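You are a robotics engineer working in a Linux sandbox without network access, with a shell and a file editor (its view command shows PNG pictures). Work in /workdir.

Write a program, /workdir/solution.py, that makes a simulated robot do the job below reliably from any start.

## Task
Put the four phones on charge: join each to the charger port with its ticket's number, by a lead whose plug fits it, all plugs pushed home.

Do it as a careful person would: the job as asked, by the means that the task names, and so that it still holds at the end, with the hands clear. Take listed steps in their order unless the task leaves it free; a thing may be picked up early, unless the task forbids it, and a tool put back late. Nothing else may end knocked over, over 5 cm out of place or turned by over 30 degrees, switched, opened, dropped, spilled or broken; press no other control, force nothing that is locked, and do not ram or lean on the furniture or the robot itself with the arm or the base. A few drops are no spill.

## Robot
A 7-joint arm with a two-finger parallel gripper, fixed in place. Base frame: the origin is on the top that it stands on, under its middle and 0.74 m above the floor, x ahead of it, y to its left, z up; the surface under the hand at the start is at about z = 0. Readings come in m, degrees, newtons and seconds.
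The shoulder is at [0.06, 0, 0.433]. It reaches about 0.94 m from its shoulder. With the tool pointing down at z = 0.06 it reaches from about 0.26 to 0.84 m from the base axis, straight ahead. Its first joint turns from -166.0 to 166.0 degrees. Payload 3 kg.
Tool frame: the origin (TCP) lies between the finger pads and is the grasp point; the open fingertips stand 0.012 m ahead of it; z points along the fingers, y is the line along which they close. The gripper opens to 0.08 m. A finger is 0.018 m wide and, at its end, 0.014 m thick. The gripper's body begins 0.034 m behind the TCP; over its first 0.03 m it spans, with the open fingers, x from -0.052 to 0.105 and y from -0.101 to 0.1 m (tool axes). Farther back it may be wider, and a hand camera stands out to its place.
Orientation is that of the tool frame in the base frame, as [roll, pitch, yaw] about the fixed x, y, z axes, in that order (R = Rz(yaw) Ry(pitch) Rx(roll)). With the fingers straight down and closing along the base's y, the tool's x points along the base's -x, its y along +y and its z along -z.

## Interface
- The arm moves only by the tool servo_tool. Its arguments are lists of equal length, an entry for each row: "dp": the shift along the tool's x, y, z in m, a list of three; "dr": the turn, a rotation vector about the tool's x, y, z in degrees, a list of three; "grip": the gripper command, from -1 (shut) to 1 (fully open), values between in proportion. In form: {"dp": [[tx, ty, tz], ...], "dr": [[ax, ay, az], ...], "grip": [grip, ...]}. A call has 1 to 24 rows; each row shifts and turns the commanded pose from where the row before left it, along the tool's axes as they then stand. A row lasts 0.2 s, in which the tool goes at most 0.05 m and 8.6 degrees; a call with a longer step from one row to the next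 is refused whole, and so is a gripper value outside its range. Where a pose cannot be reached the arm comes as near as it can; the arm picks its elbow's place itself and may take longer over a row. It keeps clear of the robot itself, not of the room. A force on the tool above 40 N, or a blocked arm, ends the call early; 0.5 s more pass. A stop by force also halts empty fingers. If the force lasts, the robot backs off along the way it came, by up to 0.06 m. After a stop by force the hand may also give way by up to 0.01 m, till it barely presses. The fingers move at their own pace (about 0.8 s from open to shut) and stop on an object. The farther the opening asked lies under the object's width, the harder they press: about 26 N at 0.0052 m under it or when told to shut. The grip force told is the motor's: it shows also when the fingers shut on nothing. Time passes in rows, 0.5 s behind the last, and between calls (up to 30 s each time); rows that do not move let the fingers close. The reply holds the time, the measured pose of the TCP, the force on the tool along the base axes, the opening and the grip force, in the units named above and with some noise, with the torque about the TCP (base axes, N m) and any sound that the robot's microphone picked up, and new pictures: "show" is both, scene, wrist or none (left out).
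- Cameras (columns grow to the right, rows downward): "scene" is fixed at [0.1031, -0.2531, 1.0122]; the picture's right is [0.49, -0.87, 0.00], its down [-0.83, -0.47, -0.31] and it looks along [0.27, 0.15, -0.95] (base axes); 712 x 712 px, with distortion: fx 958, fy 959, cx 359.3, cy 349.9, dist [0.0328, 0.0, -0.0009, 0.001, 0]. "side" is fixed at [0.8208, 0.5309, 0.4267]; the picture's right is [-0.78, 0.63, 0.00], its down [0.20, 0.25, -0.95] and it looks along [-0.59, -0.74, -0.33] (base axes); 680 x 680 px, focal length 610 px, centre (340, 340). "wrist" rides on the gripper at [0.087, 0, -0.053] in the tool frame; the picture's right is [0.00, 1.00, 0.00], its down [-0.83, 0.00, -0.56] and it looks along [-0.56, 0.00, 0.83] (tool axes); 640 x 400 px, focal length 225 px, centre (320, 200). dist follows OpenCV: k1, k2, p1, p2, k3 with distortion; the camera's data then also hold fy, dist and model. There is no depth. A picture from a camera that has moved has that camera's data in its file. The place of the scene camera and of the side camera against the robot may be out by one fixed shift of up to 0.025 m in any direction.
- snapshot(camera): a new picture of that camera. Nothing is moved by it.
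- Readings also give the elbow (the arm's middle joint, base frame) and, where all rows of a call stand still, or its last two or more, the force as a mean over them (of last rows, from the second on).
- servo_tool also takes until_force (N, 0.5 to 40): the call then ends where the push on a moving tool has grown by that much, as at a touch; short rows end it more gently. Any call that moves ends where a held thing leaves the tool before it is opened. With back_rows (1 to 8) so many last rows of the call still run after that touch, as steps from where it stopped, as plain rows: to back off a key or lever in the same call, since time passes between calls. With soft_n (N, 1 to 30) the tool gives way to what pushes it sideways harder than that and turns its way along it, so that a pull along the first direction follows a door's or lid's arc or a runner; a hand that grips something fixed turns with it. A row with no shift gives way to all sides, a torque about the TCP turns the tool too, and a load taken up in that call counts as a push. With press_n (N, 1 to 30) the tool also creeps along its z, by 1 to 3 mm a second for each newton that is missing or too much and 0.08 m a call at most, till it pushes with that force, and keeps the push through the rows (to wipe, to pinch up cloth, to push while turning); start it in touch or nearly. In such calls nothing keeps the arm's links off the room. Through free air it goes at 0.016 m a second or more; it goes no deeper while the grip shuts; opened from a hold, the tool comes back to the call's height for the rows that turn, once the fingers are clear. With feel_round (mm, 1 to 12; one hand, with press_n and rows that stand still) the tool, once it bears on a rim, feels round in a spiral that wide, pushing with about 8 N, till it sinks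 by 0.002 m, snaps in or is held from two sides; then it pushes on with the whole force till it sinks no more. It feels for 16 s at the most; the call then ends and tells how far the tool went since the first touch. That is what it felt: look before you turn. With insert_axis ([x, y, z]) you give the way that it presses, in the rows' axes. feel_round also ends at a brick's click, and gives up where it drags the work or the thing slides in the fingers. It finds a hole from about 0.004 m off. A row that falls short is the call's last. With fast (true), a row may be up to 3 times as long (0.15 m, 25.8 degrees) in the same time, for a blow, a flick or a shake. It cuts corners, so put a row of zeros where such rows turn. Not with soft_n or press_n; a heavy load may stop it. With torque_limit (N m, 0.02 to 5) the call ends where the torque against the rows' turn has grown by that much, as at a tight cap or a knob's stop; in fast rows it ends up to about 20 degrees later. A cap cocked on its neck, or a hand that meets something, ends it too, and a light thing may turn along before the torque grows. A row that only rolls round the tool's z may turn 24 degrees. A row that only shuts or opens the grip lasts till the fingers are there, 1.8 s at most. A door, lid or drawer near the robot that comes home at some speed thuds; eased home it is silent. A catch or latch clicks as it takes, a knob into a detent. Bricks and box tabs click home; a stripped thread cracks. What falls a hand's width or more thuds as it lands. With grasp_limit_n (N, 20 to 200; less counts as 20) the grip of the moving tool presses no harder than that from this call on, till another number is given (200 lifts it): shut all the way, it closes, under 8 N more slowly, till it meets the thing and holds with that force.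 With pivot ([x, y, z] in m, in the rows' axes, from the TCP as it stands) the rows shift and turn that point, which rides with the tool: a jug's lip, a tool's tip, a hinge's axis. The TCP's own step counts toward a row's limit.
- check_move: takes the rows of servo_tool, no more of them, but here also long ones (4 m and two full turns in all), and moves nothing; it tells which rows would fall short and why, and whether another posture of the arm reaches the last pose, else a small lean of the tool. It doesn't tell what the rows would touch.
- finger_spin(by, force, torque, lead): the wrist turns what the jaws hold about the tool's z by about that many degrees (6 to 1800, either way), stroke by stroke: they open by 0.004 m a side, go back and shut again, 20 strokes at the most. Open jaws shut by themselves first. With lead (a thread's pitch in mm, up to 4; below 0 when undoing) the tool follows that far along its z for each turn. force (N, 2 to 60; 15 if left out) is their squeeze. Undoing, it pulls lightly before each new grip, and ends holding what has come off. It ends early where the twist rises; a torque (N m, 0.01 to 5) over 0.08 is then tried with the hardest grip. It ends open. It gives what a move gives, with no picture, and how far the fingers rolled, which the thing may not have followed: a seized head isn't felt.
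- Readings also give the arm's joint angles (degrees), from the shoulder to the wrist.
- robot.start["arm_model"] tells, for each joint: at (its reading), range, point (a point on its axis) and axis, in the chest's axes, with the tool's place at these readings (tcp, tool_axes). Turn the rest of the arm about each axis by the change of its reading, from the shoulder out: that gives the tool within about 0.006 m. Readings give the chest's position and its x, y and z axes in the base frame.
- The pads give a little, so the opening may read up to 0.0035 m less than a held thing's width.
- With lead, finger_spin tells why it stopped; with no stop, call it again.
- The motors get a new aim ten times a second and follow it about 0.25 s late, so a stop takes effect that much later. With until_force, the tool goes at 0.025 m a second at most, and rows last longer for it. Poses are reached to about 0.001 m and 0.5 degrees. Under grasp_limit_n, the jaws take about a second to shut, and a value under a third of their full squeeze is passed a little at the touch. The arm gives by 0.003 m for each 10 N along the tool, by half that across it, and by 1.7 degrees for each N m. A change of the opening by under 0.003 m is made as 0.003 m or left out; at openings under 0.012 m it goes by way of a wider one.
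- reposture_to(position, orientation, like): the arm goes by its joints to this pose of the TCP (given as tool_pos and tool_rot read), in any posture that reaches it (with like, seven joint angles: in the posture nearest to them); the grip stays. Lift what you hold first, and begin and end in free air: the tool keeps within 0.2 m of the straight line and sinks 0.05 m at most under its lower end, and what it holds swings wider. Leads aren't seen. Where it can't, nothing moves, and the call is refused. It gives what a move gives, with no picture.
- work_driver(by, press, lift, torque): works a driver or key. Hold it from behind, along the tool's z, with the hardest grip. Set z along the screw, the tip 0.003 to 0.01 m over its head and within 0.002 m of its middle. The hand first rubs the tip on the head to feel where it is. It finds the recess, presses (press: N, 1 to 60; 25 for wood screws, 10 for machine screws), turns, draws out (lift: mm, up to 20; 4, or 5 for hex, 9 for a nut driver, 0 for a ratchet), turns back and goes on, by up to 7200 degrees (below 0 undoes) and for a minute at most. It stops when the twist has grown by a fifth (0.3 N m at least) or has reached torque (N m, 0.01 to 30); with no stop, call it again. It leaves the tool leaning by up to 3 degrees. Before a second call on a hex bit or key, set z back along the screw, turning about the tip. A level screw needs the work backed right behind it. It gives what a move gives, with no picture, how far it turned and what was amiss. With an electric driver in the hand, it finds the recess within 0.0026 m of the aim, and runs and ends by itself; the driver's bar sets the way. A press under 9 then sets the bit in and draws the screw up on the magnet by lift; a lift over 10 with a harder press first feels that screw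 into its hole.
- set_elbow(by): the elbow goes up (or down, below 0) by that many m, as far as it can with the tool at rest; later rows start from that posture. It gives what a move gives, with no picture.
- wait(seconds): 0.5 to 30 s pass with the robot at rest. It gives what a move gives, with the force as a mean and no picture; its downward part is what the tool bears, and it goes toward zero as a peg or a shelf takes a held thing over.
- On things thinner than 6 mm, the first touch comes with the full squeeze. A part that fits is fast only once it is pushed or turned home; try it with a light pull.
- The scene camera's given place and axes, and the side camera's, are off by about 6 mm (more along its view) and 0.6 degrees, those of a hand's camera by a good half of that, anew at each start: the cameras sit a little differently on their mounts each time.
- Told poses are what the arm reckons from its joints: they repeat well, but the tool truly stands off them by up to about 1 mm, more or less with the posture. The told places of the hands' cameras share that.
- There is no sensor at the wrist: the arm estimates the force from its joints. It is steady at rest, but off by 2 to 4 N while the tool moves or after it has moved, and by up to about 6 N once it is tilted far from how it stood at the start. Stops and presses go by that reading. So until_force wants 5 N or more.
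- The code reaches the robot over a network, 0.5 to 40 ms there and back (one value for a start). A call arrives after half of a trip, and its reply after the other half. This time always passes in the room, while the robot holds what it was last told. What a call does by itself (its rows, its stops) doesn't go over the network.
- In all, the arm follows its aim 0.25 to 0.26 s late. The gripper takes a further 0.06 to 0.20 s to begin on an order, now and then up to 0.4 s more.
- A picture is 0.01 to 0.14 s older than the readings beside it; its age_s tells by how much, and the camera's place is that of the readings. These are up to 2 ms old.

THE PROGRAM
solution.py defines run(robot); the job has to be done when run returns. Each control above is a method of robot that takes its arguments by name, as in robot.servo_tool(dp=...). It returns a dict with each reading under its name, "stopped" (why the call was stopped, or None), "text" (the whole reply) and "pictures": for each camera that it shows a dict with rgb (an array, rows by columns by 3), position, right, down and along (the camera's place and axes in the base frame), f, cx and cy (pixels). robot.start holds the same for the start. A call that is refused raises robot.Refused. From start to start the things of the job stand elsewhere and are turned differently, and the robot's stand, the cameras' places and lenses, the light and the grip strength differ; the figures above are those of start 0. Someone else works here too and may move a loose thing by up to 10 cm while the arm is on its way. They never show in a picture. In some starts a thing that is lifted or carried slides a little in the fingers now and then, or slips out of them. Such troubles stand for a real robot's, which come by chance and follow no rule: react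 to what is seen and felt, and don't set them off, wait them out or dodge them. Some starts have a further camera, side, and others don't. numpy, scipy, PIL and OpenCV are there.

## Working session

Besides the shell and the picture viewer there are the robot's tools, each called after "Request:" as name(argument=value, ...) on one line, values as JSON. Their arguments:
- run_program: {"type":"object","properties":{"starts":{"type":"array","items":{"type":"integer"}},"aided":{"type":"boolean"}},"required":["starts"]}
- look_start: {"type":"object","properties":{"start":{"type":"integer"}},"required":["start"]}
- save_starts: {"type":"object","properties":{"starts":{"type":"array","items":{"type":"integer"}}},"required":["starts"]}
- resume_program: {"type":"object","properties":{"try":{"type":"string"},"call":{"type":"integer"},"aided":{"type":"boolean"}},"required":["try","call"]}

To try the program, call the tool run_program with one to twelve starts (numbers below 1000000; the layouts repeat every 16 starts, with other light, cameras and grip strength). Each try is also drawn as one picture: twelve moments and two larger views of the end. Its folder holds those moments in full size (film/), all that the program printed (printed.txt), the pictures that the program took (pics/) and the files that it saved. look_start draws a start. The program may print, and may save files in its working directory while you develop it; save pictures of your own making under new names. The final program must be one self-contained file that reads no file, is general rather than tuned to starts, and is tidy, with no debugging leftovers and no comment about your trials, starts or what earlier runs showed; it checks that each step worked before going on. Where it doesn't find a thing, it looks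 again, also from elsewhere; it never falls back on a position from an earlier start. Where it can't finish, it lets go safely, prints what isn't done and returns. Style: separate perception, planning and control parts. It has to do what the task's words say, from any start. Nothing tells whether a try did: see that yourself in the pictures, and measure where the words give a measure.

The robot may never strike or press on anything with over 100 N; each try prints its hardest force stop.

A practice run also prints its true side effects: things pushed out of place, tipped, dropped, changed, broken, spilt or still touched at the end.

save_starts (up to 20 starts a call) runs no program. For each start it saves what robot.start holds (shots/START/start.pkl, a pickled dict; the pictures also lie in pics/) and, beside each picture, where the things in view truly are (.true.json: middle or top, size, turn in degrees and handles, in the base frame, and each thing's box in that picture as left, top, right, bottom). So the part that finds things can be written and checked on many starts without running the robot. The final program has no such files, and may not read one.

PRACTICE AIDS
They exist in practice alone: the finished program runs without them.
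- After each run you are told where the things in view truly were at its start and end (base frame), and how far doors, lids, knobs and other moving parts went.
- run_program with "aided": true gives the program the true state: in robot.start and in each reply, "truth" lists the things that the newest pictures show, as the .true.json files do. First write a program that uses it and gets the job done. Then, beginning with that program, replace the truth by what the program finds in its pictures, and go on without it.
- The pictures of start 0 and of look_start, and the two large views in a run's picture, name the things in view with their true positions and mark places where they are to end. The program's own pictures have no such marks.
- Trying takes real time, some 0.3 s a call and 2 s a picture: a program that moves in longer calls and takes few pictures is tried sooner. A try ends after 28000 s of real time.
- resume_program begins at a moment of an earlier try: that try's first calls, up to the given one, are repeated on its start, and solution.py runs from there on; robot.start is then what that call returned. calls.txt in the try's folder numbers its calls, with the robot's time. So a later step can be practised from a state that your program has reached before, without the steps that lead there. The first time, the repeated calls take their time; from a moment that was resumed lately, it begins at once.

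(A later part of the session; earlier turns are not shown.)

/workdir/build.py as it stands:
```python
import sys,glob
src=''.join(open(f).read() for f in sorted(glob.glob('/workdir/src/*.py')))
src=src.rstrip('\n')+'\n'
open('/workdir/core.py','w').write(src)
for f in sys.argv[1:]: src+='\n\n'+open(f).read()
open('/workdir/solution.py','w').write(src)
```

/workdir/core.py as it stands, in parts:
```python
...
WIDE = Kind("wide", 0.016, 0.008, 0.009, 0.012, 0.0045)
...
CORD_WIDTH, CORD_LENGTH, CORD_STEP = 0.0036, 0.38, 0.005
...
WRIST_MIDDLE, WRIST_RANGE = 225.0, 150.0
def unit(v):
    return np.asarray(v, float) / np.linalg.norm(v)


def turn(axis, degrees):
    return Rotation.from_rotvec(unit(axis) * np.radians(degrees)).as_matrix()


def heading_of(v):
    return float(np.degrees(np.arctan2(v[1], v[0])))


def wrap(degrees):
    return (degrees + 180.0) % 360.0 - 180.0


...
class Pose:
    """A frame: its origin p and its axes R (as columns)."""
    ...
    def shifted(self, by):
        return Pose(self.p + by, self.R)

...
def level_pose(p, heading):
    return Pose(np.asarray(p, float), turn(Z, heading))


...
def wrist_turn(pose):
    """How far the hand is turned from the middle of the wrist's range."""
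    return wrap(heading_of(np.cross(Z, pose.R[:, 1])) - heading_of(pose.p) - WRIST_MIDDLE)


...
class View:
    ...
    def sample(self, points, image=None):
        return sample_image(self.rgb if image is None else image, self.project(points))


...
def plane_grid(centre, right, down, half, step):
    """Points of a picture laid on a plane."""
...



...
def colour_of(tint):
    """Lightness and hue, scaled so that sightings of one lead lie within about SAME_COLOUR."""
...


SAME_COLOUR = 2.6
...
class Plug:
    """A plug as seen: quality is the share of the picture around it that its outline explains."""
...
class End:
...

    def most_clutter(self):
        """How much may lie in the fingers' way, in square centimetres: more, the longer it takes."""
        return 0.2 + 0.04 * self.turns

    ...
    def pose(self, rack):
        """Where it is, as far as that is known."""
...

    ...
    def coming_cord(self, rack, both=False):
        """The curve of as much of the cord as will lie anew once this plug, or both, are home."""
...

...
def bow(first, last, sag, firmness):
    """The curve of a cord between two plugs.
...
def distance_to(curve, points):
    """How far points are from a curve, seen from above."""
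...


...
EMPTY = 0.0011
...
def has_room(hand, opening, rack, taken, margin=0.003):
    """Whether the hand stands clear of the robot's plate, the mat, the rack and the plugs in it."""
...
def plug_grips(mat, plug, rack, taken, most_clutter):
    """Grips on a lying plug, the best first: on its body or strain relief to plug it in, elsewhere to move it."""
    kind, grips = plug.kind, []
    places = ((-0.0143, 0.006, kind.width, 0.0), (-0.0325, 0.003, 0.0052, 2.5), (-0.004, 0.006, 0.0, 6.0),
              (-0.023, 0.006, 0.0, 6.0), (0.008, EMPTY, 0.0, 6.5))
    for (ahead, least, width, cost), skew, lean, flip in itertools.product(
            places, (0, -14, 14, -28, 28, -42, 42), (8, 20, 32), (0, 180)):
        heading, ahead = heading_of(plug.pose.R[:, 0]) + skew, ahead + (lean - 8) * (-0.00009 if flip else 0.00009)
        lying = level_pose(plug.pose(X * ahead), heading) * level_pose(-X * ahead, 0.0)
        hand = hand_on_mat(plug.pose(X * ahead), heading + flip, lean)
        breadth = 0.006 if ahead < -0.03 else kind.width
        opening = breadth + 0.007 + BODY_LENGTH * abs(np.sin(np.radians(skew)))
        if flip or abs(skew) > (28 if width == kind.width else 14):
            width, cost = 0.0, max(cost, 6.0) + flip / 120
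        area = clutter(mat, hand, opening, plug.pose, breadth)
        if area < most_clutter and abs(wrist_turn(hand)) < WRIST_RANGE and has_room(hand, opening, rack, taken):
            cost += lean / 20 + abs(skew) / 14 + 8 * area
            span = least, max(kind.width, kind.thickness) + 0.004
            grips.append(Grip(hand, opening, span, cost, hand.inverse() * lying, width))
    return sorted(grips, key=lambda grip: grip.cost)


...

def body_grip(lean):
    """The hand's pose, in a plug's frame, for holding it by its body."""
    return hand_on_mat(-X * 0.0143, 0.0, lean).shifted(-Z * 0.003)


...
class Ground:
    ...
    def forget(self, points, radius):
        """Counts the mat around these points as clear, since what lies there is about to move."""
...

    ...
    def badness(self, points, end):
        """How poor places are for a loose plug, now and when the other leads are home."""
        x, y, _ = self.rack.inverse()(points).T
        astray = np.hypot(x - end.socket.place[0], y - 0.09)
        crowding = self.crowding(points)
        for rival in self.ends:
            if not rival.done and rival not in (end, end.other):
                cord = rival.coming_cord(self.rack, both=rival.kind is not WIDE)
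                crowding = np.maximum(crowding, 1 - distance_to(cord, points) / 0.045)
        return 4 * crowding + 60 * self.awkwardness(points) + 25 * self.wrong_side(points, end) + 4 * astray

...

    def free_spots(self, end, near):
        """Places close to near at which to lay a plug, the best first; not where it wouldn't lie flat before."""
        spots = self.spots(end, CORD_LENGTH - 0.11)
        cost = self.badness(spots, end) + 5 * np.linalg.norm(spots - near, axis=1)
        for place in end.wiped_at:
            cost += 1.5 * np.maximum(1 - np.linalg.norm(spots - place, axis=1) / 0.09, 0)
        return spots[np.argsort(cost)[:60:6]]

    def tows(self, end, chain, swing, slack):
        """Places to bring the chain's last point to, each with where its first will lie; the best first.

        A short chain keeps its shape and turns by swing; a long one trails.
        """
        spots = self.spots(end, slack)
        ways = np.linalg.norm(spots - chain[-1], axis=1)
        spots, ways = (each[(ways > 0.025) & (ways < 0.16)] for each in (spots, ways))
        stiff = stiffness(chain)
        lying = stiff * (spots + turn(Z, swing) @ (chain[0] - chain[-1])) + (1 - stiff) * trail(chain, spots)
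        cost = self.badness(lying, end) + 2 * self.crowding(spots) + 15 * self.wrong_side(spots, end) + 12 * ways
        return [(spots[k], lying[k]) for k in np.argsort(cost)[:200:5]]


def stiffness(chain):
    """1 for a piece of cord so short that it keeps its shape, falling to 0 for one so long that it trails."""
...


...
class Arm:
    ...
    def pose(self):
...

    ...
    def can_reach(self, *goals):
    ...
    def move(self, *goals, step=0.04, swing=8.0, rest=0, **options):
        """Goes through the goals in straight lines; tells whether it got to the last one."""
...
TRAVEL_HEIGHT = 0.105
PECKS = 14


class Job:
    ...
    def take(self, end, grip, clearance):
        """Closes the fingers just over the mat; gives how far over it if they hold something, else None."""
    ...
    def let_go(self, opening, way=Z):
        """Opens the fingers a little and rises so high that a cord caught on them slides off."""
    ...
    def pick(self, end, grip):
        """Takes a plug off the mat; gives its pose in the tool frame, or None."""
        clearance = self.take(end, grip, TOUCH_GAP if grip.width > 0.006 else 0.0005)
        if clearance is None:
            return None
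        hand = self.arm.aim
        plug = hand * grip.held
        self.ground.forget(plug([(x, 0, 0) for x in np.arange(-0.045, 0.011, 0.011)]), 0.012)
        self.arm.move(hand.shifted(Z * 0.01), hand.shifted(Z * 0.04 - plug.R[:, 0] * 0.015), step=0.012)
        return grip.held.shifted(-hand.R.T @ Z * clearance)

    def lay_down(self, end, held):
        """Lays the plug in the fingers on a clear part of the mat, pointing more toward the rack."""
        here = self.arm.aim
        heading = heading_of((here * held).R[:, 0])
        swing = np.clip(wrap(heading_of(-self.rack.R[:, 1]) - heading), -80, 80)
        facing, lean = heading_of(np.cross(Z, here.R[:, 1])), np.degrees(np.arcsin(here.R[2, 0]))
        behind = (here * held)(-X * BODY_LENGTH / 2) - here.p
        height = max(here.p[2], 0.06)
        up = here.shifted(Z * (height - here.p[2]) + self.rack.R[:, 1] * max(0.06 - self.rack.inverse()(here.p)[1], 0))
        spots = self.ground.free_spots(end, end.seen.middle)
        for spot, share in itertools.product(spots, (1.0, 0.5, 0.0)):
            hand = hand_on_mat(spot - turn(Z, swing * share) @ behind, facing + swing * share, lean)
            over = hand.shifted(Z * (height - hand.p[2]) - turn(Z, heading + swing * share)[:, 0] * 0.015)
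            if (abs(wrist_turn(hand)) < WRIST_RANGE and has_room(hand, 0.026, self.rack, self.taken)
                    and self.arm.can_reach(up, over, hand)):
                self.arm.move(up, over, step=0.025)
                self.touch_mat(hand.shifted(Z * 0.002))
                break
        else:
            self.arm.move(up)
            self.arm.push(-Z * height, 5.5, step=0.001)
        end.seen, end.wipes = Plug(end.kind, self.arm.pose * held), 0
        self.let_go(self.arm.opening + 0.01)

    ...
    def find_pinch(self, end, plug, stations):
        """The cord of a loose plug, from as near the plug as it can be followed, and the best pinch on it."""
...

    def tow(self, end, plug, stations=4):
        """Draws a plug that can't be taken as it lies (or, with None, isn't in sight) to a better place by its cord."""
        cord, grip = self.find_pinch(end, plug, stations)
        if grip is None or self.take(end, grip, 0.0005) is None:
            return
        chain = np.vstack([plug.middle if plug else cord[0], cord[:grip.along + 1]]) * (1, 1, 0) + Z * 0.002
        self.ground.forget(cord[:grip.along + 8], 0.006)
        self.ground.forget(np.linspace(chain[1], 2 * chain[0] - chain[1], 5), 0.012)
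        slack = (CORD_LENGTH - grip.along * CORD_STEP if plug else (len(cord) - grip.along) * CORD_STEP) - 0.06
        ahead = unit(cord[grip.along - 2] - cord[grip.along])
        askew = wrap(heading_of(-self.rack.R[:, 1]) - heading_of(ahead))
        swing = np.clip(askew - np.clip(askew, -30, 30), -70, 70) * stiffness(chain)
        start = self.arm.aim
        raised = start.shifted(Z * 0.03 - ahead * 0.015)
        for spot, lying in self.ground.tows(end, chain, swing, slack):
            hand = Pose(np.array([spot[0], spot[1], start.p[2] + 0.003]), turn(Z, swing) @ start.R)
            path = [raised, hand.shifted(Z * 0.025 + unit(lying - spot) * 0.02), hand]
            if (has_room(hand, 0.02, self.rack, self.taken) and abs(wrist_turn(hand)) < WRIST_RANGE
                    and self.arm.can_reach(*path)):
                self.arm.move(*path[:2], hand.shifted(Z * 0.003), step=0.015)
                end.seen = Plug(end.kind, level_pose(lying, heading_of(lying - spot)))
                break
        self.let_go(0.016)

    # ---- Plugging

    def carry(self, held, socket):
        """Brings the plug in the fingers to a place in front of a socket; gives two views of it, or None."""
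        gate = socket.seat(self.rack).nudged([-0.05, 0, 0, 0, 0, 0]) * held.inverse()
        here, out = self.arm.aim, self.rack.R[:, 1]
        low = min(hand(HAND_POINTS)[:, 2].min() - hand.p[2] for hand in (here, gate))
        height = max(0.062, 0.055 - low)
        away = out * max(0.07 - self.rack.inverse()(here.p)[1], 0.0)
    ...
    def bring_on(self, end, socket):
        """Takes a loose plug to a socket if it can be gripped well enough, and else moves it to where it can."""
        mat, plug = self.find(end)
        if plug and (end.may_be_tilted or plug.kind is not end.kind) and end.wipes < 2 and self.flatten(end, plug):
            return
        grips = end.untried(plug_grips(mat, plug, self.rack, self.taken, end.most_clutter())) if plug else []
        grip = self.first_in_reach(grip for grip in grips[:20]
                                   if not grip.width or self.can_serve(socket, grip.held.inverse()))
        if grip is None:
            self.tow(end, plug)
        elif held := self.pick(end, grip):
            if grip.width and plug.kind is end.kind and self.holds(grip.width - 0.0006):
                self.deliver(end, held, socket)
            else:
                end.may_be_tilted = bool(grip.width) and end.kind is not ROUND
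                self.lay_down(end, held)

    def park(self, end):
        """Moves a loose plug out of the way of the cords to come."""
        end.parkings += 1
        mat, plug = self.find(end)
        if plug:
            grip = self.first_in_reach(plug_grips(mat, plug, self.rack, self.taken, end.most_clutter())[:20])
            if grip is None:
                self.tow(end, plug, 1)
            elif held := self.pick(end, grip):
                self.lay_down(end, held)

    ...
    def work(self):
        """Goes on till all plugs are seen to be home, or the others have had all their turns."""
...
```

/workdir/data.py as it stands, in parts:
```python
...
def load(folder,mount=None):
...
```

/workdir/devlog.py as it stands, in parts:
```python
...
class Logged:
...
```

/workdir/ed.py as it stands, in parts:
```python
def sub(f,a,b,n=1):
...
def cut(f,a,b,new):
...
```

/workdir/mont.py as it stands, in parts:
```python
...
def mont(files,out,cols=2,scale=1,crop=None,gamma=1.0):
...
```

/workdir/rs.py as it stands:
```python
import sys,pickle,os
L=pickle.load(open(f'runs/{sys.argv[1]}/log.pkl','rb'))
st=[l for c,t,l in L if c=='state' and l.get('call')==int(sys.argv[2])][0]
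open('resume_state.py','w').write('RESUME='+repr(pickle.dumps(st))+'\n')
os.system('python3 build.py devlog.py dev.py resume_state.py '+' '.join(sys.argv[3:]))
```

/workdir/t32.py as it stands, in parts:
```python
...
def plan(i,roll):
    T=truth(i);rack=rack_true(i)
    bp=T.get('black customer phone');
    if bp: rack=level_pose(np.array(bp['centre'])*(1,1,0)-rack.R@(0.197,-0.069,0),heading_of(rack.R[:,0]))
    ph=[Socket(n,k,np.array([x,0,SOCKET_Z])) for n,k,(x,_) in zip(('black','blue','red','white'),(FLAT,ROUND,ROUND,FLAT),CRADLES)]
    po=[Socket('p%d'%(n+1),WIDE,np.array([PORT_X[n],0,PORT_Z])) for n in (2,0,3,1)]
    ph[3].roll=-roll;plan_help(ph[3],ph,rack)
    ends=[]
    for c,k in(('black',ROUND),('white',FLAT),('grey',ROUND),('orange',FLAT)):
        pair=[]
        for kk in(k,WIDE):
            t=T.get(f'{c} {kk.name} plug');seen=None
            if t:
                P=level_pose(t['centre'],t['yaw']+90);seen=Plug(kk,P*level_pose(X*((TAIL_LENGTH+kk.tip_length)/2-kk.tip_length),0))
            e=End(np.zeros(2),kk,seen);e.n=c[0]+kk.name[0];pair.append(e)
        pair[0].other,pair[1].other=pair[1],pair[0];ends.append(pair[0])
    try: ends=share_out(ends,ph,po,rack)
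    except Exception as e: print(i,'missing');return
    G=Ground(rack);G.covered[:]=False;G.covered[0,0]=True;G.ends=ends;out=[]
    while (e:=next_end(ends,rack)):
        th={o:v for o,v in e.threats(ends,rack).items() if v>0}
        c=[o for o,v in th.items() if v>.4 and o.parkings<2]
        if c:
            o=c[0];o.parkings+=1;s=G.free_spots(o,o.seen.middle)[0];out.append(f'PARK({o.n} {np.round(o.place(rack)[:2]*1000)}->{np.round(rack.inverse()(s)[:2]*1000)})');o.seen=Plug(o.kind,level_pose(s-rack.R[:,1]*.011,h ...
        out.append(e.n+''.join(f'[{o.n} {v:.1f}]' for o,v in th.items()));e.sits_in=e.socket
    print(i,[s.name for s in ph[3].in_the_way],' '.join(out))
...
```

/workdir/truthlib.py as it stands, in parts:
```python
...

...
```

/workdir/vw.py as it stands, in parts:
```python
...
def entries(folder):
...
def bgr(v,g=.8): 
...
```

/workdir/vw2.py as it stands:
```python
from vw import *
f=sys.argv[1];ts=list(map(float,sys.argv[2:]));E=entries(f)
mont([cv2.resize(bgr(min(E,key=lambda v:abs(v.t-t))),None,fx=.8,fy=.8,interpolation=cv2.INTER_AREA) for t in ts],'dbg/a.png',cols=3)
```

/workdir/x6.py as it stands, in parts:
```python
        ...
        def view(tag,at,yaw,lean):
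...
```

```bash
cd /workdir; python3 - <<'E'
from vw import *
E=entries('020_start64')
print([(v.t) for v in E])
mont([cv2.resize(bgr(v),None,fx=.62,fy=.62,interpolation=cv2.INTER_AREA) for v in E[-12:]],'dbg/a.png',cols=4)
E
grep -v snapshot runs/020_start64/log.txt | cut -c1-120 | tail -16; ls runs/020_start64/film
```

```text
[114.7, 118.0, 119.9, 121.7, 124.0, 124.9, 127.6, 128.3, 129.4, 130.9, 132.2, 133.5, 134.2, 135.1, 136.4, 137.7, 139.2]
16 touch_mat t 124.9 [0.5188, -0.005, 0.0185] [179.9, -6.3, -150.3] F [-1.2, -1.7, -1.2] w 0.0136  
18 touch_mat t 127.6 [0.5195, -0.005, 0.0134] [180.0, -6.3, -150.3] F [0.3, -0.8, 0.5] w 0.0136  stopped in row 11: the 
<< touch_mat  = 0.0005
20 take t 128.3 [0.5195, -0.005, 0.0134] [180.0, -6.3, -150.3] F [0.2, -0.7, 0.4] w 0.0136  
22 take t 129.4 [0.5193, -0.0047, 0.0134] [180.0, -6.3, -150.3] F [0.1, -0.7, -0.1] w 0.0021  
<< take [End(wide,[11, -4]),Grip(lean 6,h-150,along 30,cost 3.0),0.0005] = 0.0000
25 tow t 130.9 [0.525, -0.009, 0.0434] [179.9, -6.2, -150.3] F [-0.4, -2.1, 0.4] w 0.0021  
27 tow t 132.2 [0.4981, -0.0618, 0.0422] [179.9, -6.2, -150.3] F [-1.0, -2.0, 0.3] w 0.0021  
29 tow t 133.5 [0.4886, -0.1042, 0.0299] [-180.0, -6.1, -150.2] F [-2.1, -0.9, -1.1] w 0.0021  
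31 tow t 134.2 [0.4984, -0.1049, 0.0195] [-180.0, -6.1, -150.3] F [-1.2, 0.7, -0.4] w 0.0021  
33 tow t 135.1 [0.4983, -0.1049, 0.0194] [-180.0, -6.1, -150.3] F [-1.4, 0.4, -0.5] w 0.0161  
36 tow t 136.4 [0.4976, -0.1051, 0.1267] [-180.0, -6.1, -150.3] F [-1.2, -0.7, 0.2] w 0.0161  
38 tow t 137.7 [0.4985, -0.1053, 0.2095] [-180.0, -6.1, -150.3] F [-0.4, -1.3, -1.4] w 0.0161  
41  t 139.2 [0.4522, -0.1004, 0.1274] [-179.9, -34.0, -134.7] F [-1.4, 0.4, -1.0] w 0.0798  
43  t 140.0 [0.4521, -0.1004, 0.1274] [-180.0, -33.9, -134.7] F [-1.4, 0.4, -0.8] w 0.0798  
44  t 140.9 [0.4517, -0.1009, 0.1999] [-180.0, -33.8, -134.6] F [0.2, -0.9, 0.0] w 0.0798  
00_113s.png
01_113s.png
02_120s.png
03_120s.png
04_120s.png
05_128s.png
06_128s.png
07_135s.png
08_135s.png
09_135s.png
10_141s.png
11_141s.png
```

View /workdir/dbg/a.png

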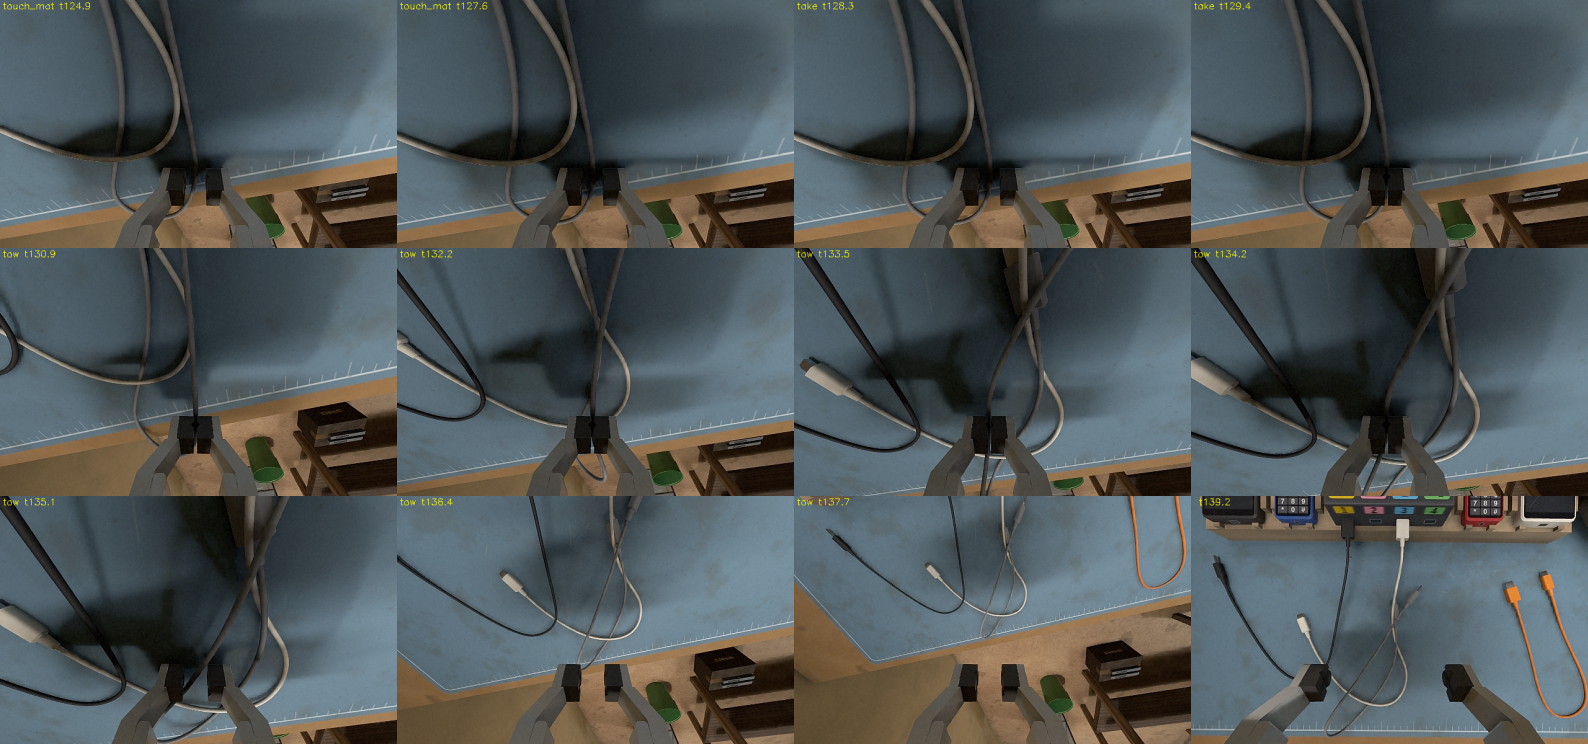

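```bash
cd /workdir; awk '/>> advance.*call 439 /,/>> advance.*call 474 /' runs/018_start64/log.txt | cut -c1-150 | grep -E 'touch_mat|take' | head -32; grep -E 'FORCE|passed its limit' runs/018_start6[45]/log.txt | cut -c1-220
```

```text
448 take t 562.8 [0.4017, 0.0009, 0.0434] [179.9, -7.7, -124.8] F [-1.0, -1.3, -0.1] w 0.0154  
449 touch_mat t 563.9 [0.4025, 0.0015, 0.0194] [-180.0, -8.3, -124.9] F [-1.5, 0.2, 1.1] w 0.0154  
450 touch_mat t 566.4 [0.4028, 0.0011, 0.0162] [179.9, -8.4, -124.9] F [-1.3, -2.5, 1.5] w 0.0154  stopped in row 10: the force on the tool changed by
<< touch_mat  = 0.0031
451 take t 567.1 [0.4028, 0.0011, 0.0161] [179.9, -8.4, -124.9] F [-1.3, -2.5, 1.7] w 0.0154  
453 take t 569.0 [0.4024, 0.0008, 0.2097] [-180.0, -8.2, -124.8] F [-0.2, 0.4, -1.1] w 0.0154  
<< take [End(round,[11, -4]),Grip(lean 8,h-125,at -16,cost 3.1),0.0010] = None
459 take t 574.2 [0.4119, 0.017, 0.0427] [-179.9, -8.0, -124.8] F [0.1, -1.2, 0.6] w 0.0126  
460 touch_mat t 575.2 [0.4123, 0.0169, 0.02] [-179.9, -8.0, -124.8] F [-0.8, 0.4, 1.4] w 0.0126  
461 touch_mat t 577.8 [0.4132, 0.017, 0.016] [179.8, -7.9, -124.8] F [-0.2, -1.6, 3.4] w 0.0126  stopped in row 11: the force on the tool changed by a
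<< touch_mat  = 0.0029
462 take t 578.5 [0.4132, 0.017, 0.016] [179.8, -7.9, -124.8] F [-0.1, -1.5, 3.1] w 0.0126  
464 take t 580.6 [0.4126, 0.0163, 0.21] [179.9, -7.9, -124.8] F [0.2, -1.1, -0.7] w 0.0126  
<< take [End(round,[11, -4]),Grip(lean 8,h-125,at -34,cost 5.5),0.0005] = None
469 take t 586.2 [0.407, 0.0087, 0.0429] [179.9, -8.2, -124.5] F [0.8, -0.1, -2.7] w 0.0161  
470 touch_mat t 587.1 [0.4066, 0.0093, 0.0198] [-179.9, -7.8, -124.5] F [-1.0, -0.9, 1.4] w 0.0161  
471 touch_mat t 589.8 [0.407, 0.0091, 0.0161] [-179.9, -7.7, -124.6] F [0.2, -1.3, 3.6] w 0.0157  stopped in row 11: the force on the tool changed by 
<< touch_mat  = 0.0030
472 take t 590.5 [0.407, 0.0091, 0.0161] [-179.9, -7.7, -124.6] F [0.2, -1.5, 3.7] w 0.0157  
474 take t 592.4 [0.4056, 0.0083, 0.2092] [-180.0, -7.7, -124.5] F [-1.6, 0.4, -0.5] w 0.0161  
<< take [End(round,[11, -4]),Grip(lean 8,h-125,at -24M,cost 9.0),0.0005] = None
runs/018_start64/log.txt:318 touch_mat t 375.7 [0.2674, -0.0201, 0.0137] [-179.9, -8.0, -114.7] F [-0.7, 0.7, 0.2] w 0.0227  stopped in row 11: the force on the tool passed its limit at 40 N (the
runs/018_start64/log.txt:346 touch_mat t 416.2 [0.2254, -0.0045, 0.0154] [-179.8, -31.9, 177.4] F [0.1, -1.0, -1.7] w 0.0192  stopped in row 12: the force on the tool passed its limit at 40 N (the
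runs/018_start65/log.txt:37 touch_mat t 37.9 [0.3938, 0.1924, 0.0146] [179.9, -20.0, -115.8] F [-2.4, -1.3, -0.2] w 0.0232  stopped in row 12: the force on the tool passed its limit at 40 N (the
runs/018_start65/log.txt:144 touch_mat t 192.4 [0.1864, 0.2185, 0.0151] [-179.9, -32.2, -109.5] F [-2.7, -0.2, 1.0] w 0.0236  stopped in row 11: the force on the tool passed its limit at 40 N (the
```

```bash
cd /workdir; rm -rf src_v18; cp -r src src_v18; cat ed.py; python3 - <<'E'
from ed import *
sub('e','''    places = ((-0.0143, 0.006, kind.width, 0.0), (-0.0325, 0.003, 0.0052, 2.5), (-0.004, 0.006, 0.0, 6.0),
              (-0.023, 0.006, 0.0, 6.0), (0.008, EMPTY, 0.0, 6.5))
    for (ahead, least, width, cost), skew, lean, flip in itertools.product(
            places, (0, -14, 14, -28, 28, -42, 42), (8, 20, 32), (0, 180)):
''','''    places = ((-0.0143, 0.006, kind.width, 0.0), (-0.0325, 0.003, 0.0052, 2.5), (-0.004, 0.006, 0.0, 6.0),
              (-0.023, 0.003, 0.0, 6.0), (0.008, EMPTY, 0.0, 6.5))
    # Fingers that both lean and stand askew meet the plug with a raised corner, and ride up on it.
    stances = [(skew, lean) for lean, most in ((8, 42), (20, 14), (32, 0)) for skew in range(-most, most + 1, 14)]
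    for (ahead, least, width, cost), (skew, lean), flip in itertools.product(places, stances, (0, 180)):
''')
cut('e','    def free_spots(self, end, near):','    def tows(self','''    def covering(self, spot, end):
        """How closely the cord of a plug that is laid at spot would pass the loose plugs of other leads."""
        cord = bow(end.other.pose(self.rack), level_pose(spot, heading_of(-self.rack.R[:, 1])), 0.0, 0.5)
        loose = np.reshape([other.seen.middle for other in end.loose_others(self.ends)], (-1, 3))
        return np.max(1 - distance_to(cord, loose) / 0.07, initial=0.0)

    def free_spots(self, end):
        """Places near a plug at which to lay it, the best first; not where it wouldn't lie flat before."""
        spots = self.spots(end, CORD_LENGTH - 0.11)
        cost = self.badness(spots, end) + 5 * np.linalg.norm(spots - end.seen.middle, axis=1)
        for place in end.wiped_at:
            cost += 1.5 * np.maximum(1 - np.linalg.norm(spots - place, axis=1) / 0.09, 0)
        return sorted(spots[np.argsort(cost)[:300]], key=lambda spot: 0)

''')
sub('e','''        return sorted(spots[np.argsort(cost)[:300]], key=lambda spot: 0)
''','''        return spots[sorted(np.argsort(cost)[:300], key=lambda k: cost[k] + 3 * self.covering(spots[k], end))[:60:6]]
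''')
sub('e','''    def most_clutter(self):''','''    def loose_others(self, ends):
        """The plugs of the other leads that were seen lying on the mat."""
        return [end for end in ends if end.seen and not end.sits_in and end not in (self, self.other)]

    def most_clutter(self):''')
sub('e','''def body_grip(lean):''','''def end_in_the_way(mat, plug, ends):
    """Of these loose ends, the nearest of the lead that lies most in the way of a grip on the plug; or None."""
    around = plug.pose(plane_grid(-X * 0.014, X, Y, (0.02, 0.025), 0.001))
    is_foreign = (mat.view.sample(around, mat.foreign) > 0.5) & (mat.view.sample(around, mat.cover) > 0.6)
    colours = colour_of(mat.view.sample(around, mat.tint))[is_foreign]
    areas = {end: np.sum(np.linalg.norm(colours - end.colour, axis=1) < SAME_COLOUR) / 100 for end in ends}
    return min((end for end in ends if areas[end] > 0.3), default=None,
               key=lambda end: (-areas[end], np.linalg.norm(end.seen.middle - plug.middle)))


def body_grip(lean):''')
sub('h',"spots = self.ground.free_spots(end, end.seen.middle)\n        for spot, share in itertools.product(spots, (1.0, 0.5, 0.0)):","for spot, share in itertools.product(self.ground.free_spots(end), (1.0, 0.5, 0.0)):")
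sub('h','''        self.arm.move(hand.shifted(Z * 0.01), hand.shifted(Z * 0.04 - plug.R[:, 0] * 0.015), step=0.012)
        return''','''        self.arm.move(hand.shifted(Z * 0.01), hand.shifted(Z * 0.04 - plug.R[:, 0] * 0.015), step=0.012)
        if self.arm.opening < EMPTY:
            end.misses.append(grip.hand.p)
            self.let_go(grip.opening)
            return None
        return''')
cut('h','    def tow(self, end, plug, stations=4):','    # ---- Plugging','''    def tow(self, end, plug, stations):
        """Draws a plug that can't be taken as it lies (or, with None, isn't in sight) to a better place by its cord.

        Tells whether there was a place to pinch within so many views along the cord.
        """
        cord, grip = self.find_pinch(end, plug, stations)
        if grip is None or self.take(end, grip, 0.0005) is None:
            return grip is not None
        chain = np.vstack([plug.middle if plug else cord[0], cord[:grip.along + 1]]) * (1, 1, 0) + Z * 0.002
        self.ground.forget(cord[:grip.along + 8], 0.006)
        self.ground.forget(np.linspace(chain[1], 2 * chain[0] - chain[1], 5), 0.012)
        slack = (CORD_LENGTH - grip.along * CORD_STEP if plug else (len(cord) - grip.along) * CORD_STEP) - 0.06
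        ahead = unit(cord[grip.along - 2] - cord[grip.along])
        askew = wrap(heading_of(-self.rack.R[:, 1]) - heading_of(ahead))
        swing = np.clip(askew - np.clip(askew, -30, 30), -70, 70) * stiffness(chain)
        start, opening = self.arm.aim, 0.016
        raised = start.shifted(Z * 0.03 - ahead * 0.015)
        for spot, lying in self.ground.tows(end, chain, swing, slack):
            hand = Pose(np.array([spot[0], spot[1], start.p[2] + 0.003]), turn(Z, swing) @ start.R)
            path = [raised, hand.shifted(Z * 0.025 + unit(lying - spot) * 0.02), hand]
            if (has_room(hand, WIDE_RELEASE, self.rack, self.taken) and abs(wrist_turn(hand)) < WRIST_RANGE
                    and self.arm.can_reach(*path)):
                self.arm.move(*path[:2], hand.shifted(Z * 0.003), step=0.015)
                end.seen, opening = Plug(end.kind, level_pose(lying, heading_of(lying - spot))), WIDE_RELEASE
                break
        self.let_go(opening)
        return True

    def uncover(self, end, mat, plug):
        """Gets a plug into the open, by its own cord or by moving the lead that is in the way; tells if it tried."""
        if self.tow(end, plug, 1):
            return True
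        if other := end_in_the_way(mat, plug, [other for other in end.loose_others(self.ends) if other.parkings < 2]):
            self.park(other)
        return other is not None

''')
sub('h','PECKS = 14\n','PECKS = 14\nWIDE_RELEASE = 0.044  # A pinched cord springs up between the fingers, and catches on them unless they part widely.\n')
sub('h','''        if grip is None:
            self.tow(end, plug)
        elif held''','''        if plug and (grip is None or len(end.misses) % 2) and self.uncover(end, mat, plug):
            return
        if grip is None:
            self.tow(end, plug, 4)
        elif held''')
sub('h','''                self.tow(end, plug, 1)
            elif held := self.pick(end, grip):''','''                self.uncover(end, mat, plug)
            elif held := self.pick(end, grip):''')
E
sed -i 's/G.free_spots(o,o.seen.middle)/G.free_spots(o)/' t32.py; python3 build.py; time OMP_NUM_THREADS=1 python3 t32.py | grep PARK; cat > x10.py <<'E'
def experiment(job):
    for e in job.ends: e.parkings=0
    job.work()
E
python3 rs.py 018_start64 88 x10.py
```

```text
def sub(f,a,b,n=1):
    f=f if '/' in f or f.endswith('.py') else 'src/'+{'a':'a_geometry','b':'b_camera','c':'c_rack','d':'d_plugs','e':'e_plan','g':'g_arm','h':'h_job'}[f]+'.py'
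    s=open(f).read();assert a in s,(f,a);assert n==0 or s.count(a)==1,('many',a);open(f,'w').write(s.replace(a,b))
def cut(f,a,b,new):
    f='src/'+{'a':'a_geometry','b':'b_camera','c':'c_rack','d':'d_plugs','e':'e_plan','g':'g_arm','h':'h_job'}[f]+'.py'
    s=open(f).read();i=s.index(a);j=s.index(b,i) if b else len(s);open(f,'w').write(s[:i]+new+s[j:])
0 [] ww[gr 0.2] bw[wf 0.3] PARK(gr [-37. 151.]->[-92. 104.]) gw gr ow of wf br
1 [] gw gr ww ow of PARK(wf [ 49. 138.]->[148. 192.]) bw wf br
5 [] ww gw ow gr of PARK(br [194.  87.]->[220. 112.]) wf bw br
6 ['red'] gw ww ow of gr PARK(bw [155. 105.]->[ 76. 120.]) wf bw br
11 ['red'] PARK(gr [-39. 125.]->[-68.  96.]) PARK(gr [-68.  96.]->[-68.  96.]) gw[gr 0.5] ww bw ow of gr wf br
13 [] PARK(gr [-53. 114.]->[-92.  72.]) gw gr ww bw ow of wf br
15 [] ww gw gr ow of PARK(wf [ 76. 125.]->[156. 144.]) bw br wf
real	0m1.617s
user	0m1.459s
sys	0m0.092s
```

Request:
resume_program(try="018_start64", call=88, aided=true)

```text
start 64: the program ran to its end; ended at 457 s after 278 calls; force stops 0; side effects: none; picture: runs/021_start64/film.png
truly, at the start (base frame, m): black charging lead middle [0.655, -0.286, 0.002]; black wide plug middle [0.534, -0.306, 0.004], turned 112.0 degrees; black round plug middle [0.553, -0.359, 0.004], turned 112.0 degrees; white charging lead middle [0.533, -0.089, 0.003]; white wide plug middle [0.467, -0.193, 0.004], turned 159.0 degrees; white flat plug middle [0.52, -0.21, 0.004], turned 159.0 degrees; grey charging lead middle [0.528, -0.054, 0.003]; grey wide plug middle [0.434, -0.148, 0.005], turned 122.0 degrees; grey round plug middle [0.416, -0.084, 0.004], turned 130.0 degrees; orange charging lead middle [0.289, 0.096, 0.002]; orange wide plug middle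 [0.265, -0.024, 0.004], turned 155.0 degrees; orange flat plug middle [0.214, 0.001, 0.004], turned 155.0 degrees; red customer phone middle [0.213, -0.172, 0.035], turned 135.0 degrees; blue customer phone middle [0.38, -0.339, 0.035], turned 135.0 degrees
truly, at the end (base frame, m): black charging lead middle [0.478, -0.177, 0.016]; black wide plug middle [0.38, -0.244, 0.039], turned 135.0 degrees; black round plug middle [0.426, -0.293, 0.035], turned 135.0 degrees; white charging lead middle [0.461, -0.184, 0.019]; white wide plug middle [0.334, -0.196, 0.038], turned 129.0 degrees; white flat plug middle [0.484, -0.346, 0.035], turned 135.0 degrees; grey charging lead middle [0.374, -0.075, 0.017]; grey wide plug middle [0.308, -0.172, 0.039], turned 135.0 degrees; grey round plug middle [0.259, -0.126, 0.035], turned 135.0 degrees; orange charging lead middle [0.357, -0.067, 0.019]; orange wide plug middle [0.356, -0.22, 0.039], turned 135.0 degrees; orange flat plug middle [0.206, -0.068, 0.035], turned 135.0 degrees; blue customer phone middle [0.38, -0.339, 0.035], turned 135.0 degrees; black customer phone middle [0.427, -0.404, 0.035], turned 135.0 degrees; red customer phone middle [0.213, -0.172, 0.035], turned 135.0 degrees; white customer phone middle [0.148, -0.126, 0.035], turned 135.0 degrees
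All four phones are joined to their ports.
```

```bash
cd /workdir; python3 sm.py 021_start64; cat tp.py; python3 - <<'E'
import pickle
L=pickle.load(open('runs/021_start64/log.pkl','rb'));last=None
for c,t,l in L:
    for x in l.get('truth') or []:
        if x['name']=='white wide plug':
            k=(x.get('centre') or x.get('middle'),x.get('yaw'))
            if k!=last: print(t,l.get('time'),k,x.get('size'),l.get('heard'))
            last=k
E
```

```text
== 021_start64

0 t98 wide[11, -4]: PARK(round,[11, -4]) (0.4187, -0.0829 -140,q0.96) TOW PARK(flat,[14, -6]) (0.521, -0.212 -112,q0.98) take[8,h-112,at -16]=0.0014 LAY_DOWN
23 t124 round[7, -4]: (0.5521, -0.3569 -99,q0.97) take[8,h-99,at -16]=0.0011 in=True
50 t155 wide[11, -4]: PARK(round,[11, -4]) (0.4185, -0.0832 -140,q0.97) take[8,h-140,at -16]=0.0008 LAY_DOWN
67 t184 wide[11, -4]: (0.4081, -0.1269 -140,q0.90) TOW PARK(flat,[14, -6]) (0.5313, -0.266 -110,q0.98) take[8,h-110,at -16]=0.0008 LAY_DOWN
90 t212 wide[11, -4]: (0.4098, -0.1285 -154,q0.91) TOW take[6,h-146,along 6]=0.0008
107 t231 wide[10, -12]: untwist (0.2657, -0.0245 -115,q0.99) take[8,h-115,at -16]=0.0010 in=True
135 t265 flat[10, -12]: (0.2168, -0.0046 -172,q0.98) take[32,h-172,at -19]=0.0009 in=True
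159 t304 flat[10, -12]: out in=True untwist
185 t340 flat[14, -6]: (0.5435, -0.2868 -78,q0.98) take[8,h-78,at -16]=0.0008 in=True
212 t383 round[11, -4]: (0.3487, -0.0759 -145,q0.96) take[8,h-145,at -16]=0.0013 in=True
237 t418 wide[11, -4]: (0.3751, -0.1256 178,q0.95) take[8,h-168,at -16]=0.0009 in=True review=True
import sys,pickle,numpy as np
L=pickle.load(open(f'runs/{sys.argv[1]}/log.pkl','rb'));name=sys.argv[2];t0,t1=float(sys.argv[3]),float(sys.argv[4]);t=0;last=None
for c,tag,l in L:
    t=l.get('time',t)
    for x in l.get('truth') or []:
        if x['name'].startswith(name) and t0<=t<=t1:
            k=(x['centre'],x.get('yaw'),x.get('tilt'),x.get('foot_top_z'))
            if last is None or np.abs(np.subtract(k[0],last[0])).max()>.0015 or abs(k[1]-last[1])>2: print(t,tag,*k);last=k
 97.6 ([0.332, -0.195, 0.038], 135.0) [0.016, 0.008, 0.041] None
lay_down 209.8 ([0.332, -0.195, 0.039], 135.0) [0.016, 0.008, 0.041] None
tow 227.7 ([0.335, -0.196, 0.038], 128.0) [0.016, 0.008, 0.041] None
advance 262.0 ([0.333, -0.194, 0.038], 134.0) [0.016, 0.008, 0.041] None
plug_in 437.7 ([0.334, -0.194, 0.038], 133.0) [0.016, 0.008, 0.041] None
plug_in 440.7 ([0.333, -0.194, 0.038], 133.0) [0.016, 0.008, 0.041] None
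advance 444.2 ([0.334, -0.196, 0.038], 129.0) [0.016, 0.008, 0.041] None
```

```bash
cd /workdir; python3 vw2.py 021_start64 99 123 156 185 212 231 383 418 450; grep -A12 'take \[End(wide,\[11, -4\]),Grip(lean 6' runs/021_start64/log.txt | cut -c1-150 | head -6
```

```text
<< take [End(wide,[11, -4]),Grip(lean 6,h-146,along 6,cost 3.1),0.0005] = 0.0008
104 tow t 227.7 [0.4019, -0.0987, 0.0199] [180.0, -6.1, -145.9] F [-1.8, 0.8, -1.7] w 0.0028  
105 tow t 228.8 [0.4021, -0.0989, 0.0196] [180.0, -6.1, -145.9] F [-1.2, 1.1, -0.4] w 0.0441  
107 tow t 230.8 [0.4022, -0.0989, 0.2097] [179.9, -6.0, -145.8] F [-1.5, 1.3, 0.4] w 0.0441  
>> advance [End(wide,[10, -12])] call 107 t 230.8
108 untwist t 233.0 [0.4361, -0.1726, 0.2595] [-180.0, -10.0, -135.1] F [-0.1, -1.3, 1.4] w 0.0441  
```

View /workdir/dbg/a.png

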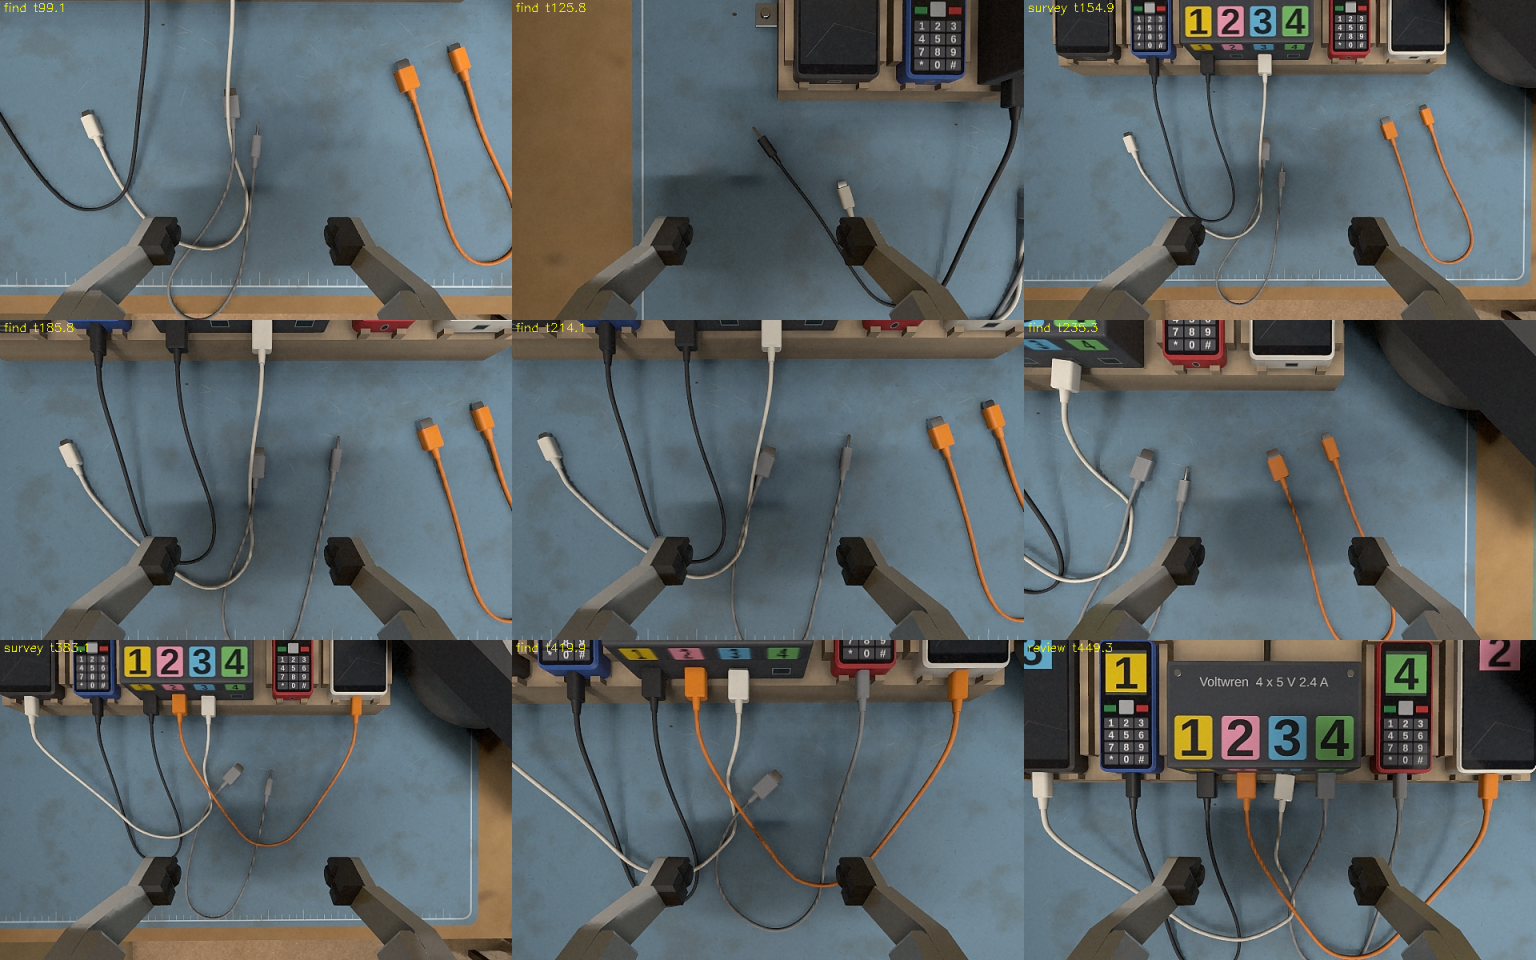

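```bash
cd /workdir; python3 - <<'E'
from ed import *
sub('e','''            if not rival.done and rival not in (end, end.other):
                cord = rival.coming_cord(self.rack, both=rival.kind is not WIDE)
                crowding''','''            if not rival.done and rival is not end:
                own = rival is end.other
                cord = rival.coming_cord(self.rack, rival.kind is not WIDE and not own)[:20 if own else None]
                crowding''')
sub('e','cost[k] + 3 * self.covering','cost[k] + 2 * self.covering')
E
python3 build.py; OMP_NUM_THREADS=1 python3 t32.py | grep PARK; python3 build.py devlog.py dev.py
```

```text
0 [] ww[gr 0.2] bw[wf 0.3] PARK(gr [-37. 151.]->[-100.  112.]) gw gr ow of wf br
1 [] gw gr ww ow of PARK(wf [ 49. 138.]->[148. 192.]) bw wf br
5 [] ww gw ow gr of PARK(br [194.  87.]->[220. 112.]) wf bw br
6 ['red'] gw ww ow of gr PARK(bw [155. 105.]->[ 68. 112.]) wf bw br
11 ['red'] PARK(gr [-39. 125.]->[-100.   64.]) gw ww bw ow of gr wf br
13 [] PARK(gr [-53. 114.]->[-100.   72.]) gw gr ww bw ow of wf br
15 [] ww gw gr ow of PARK(wf [ 76. 125.]->[156. 144.]) bw br wf
```

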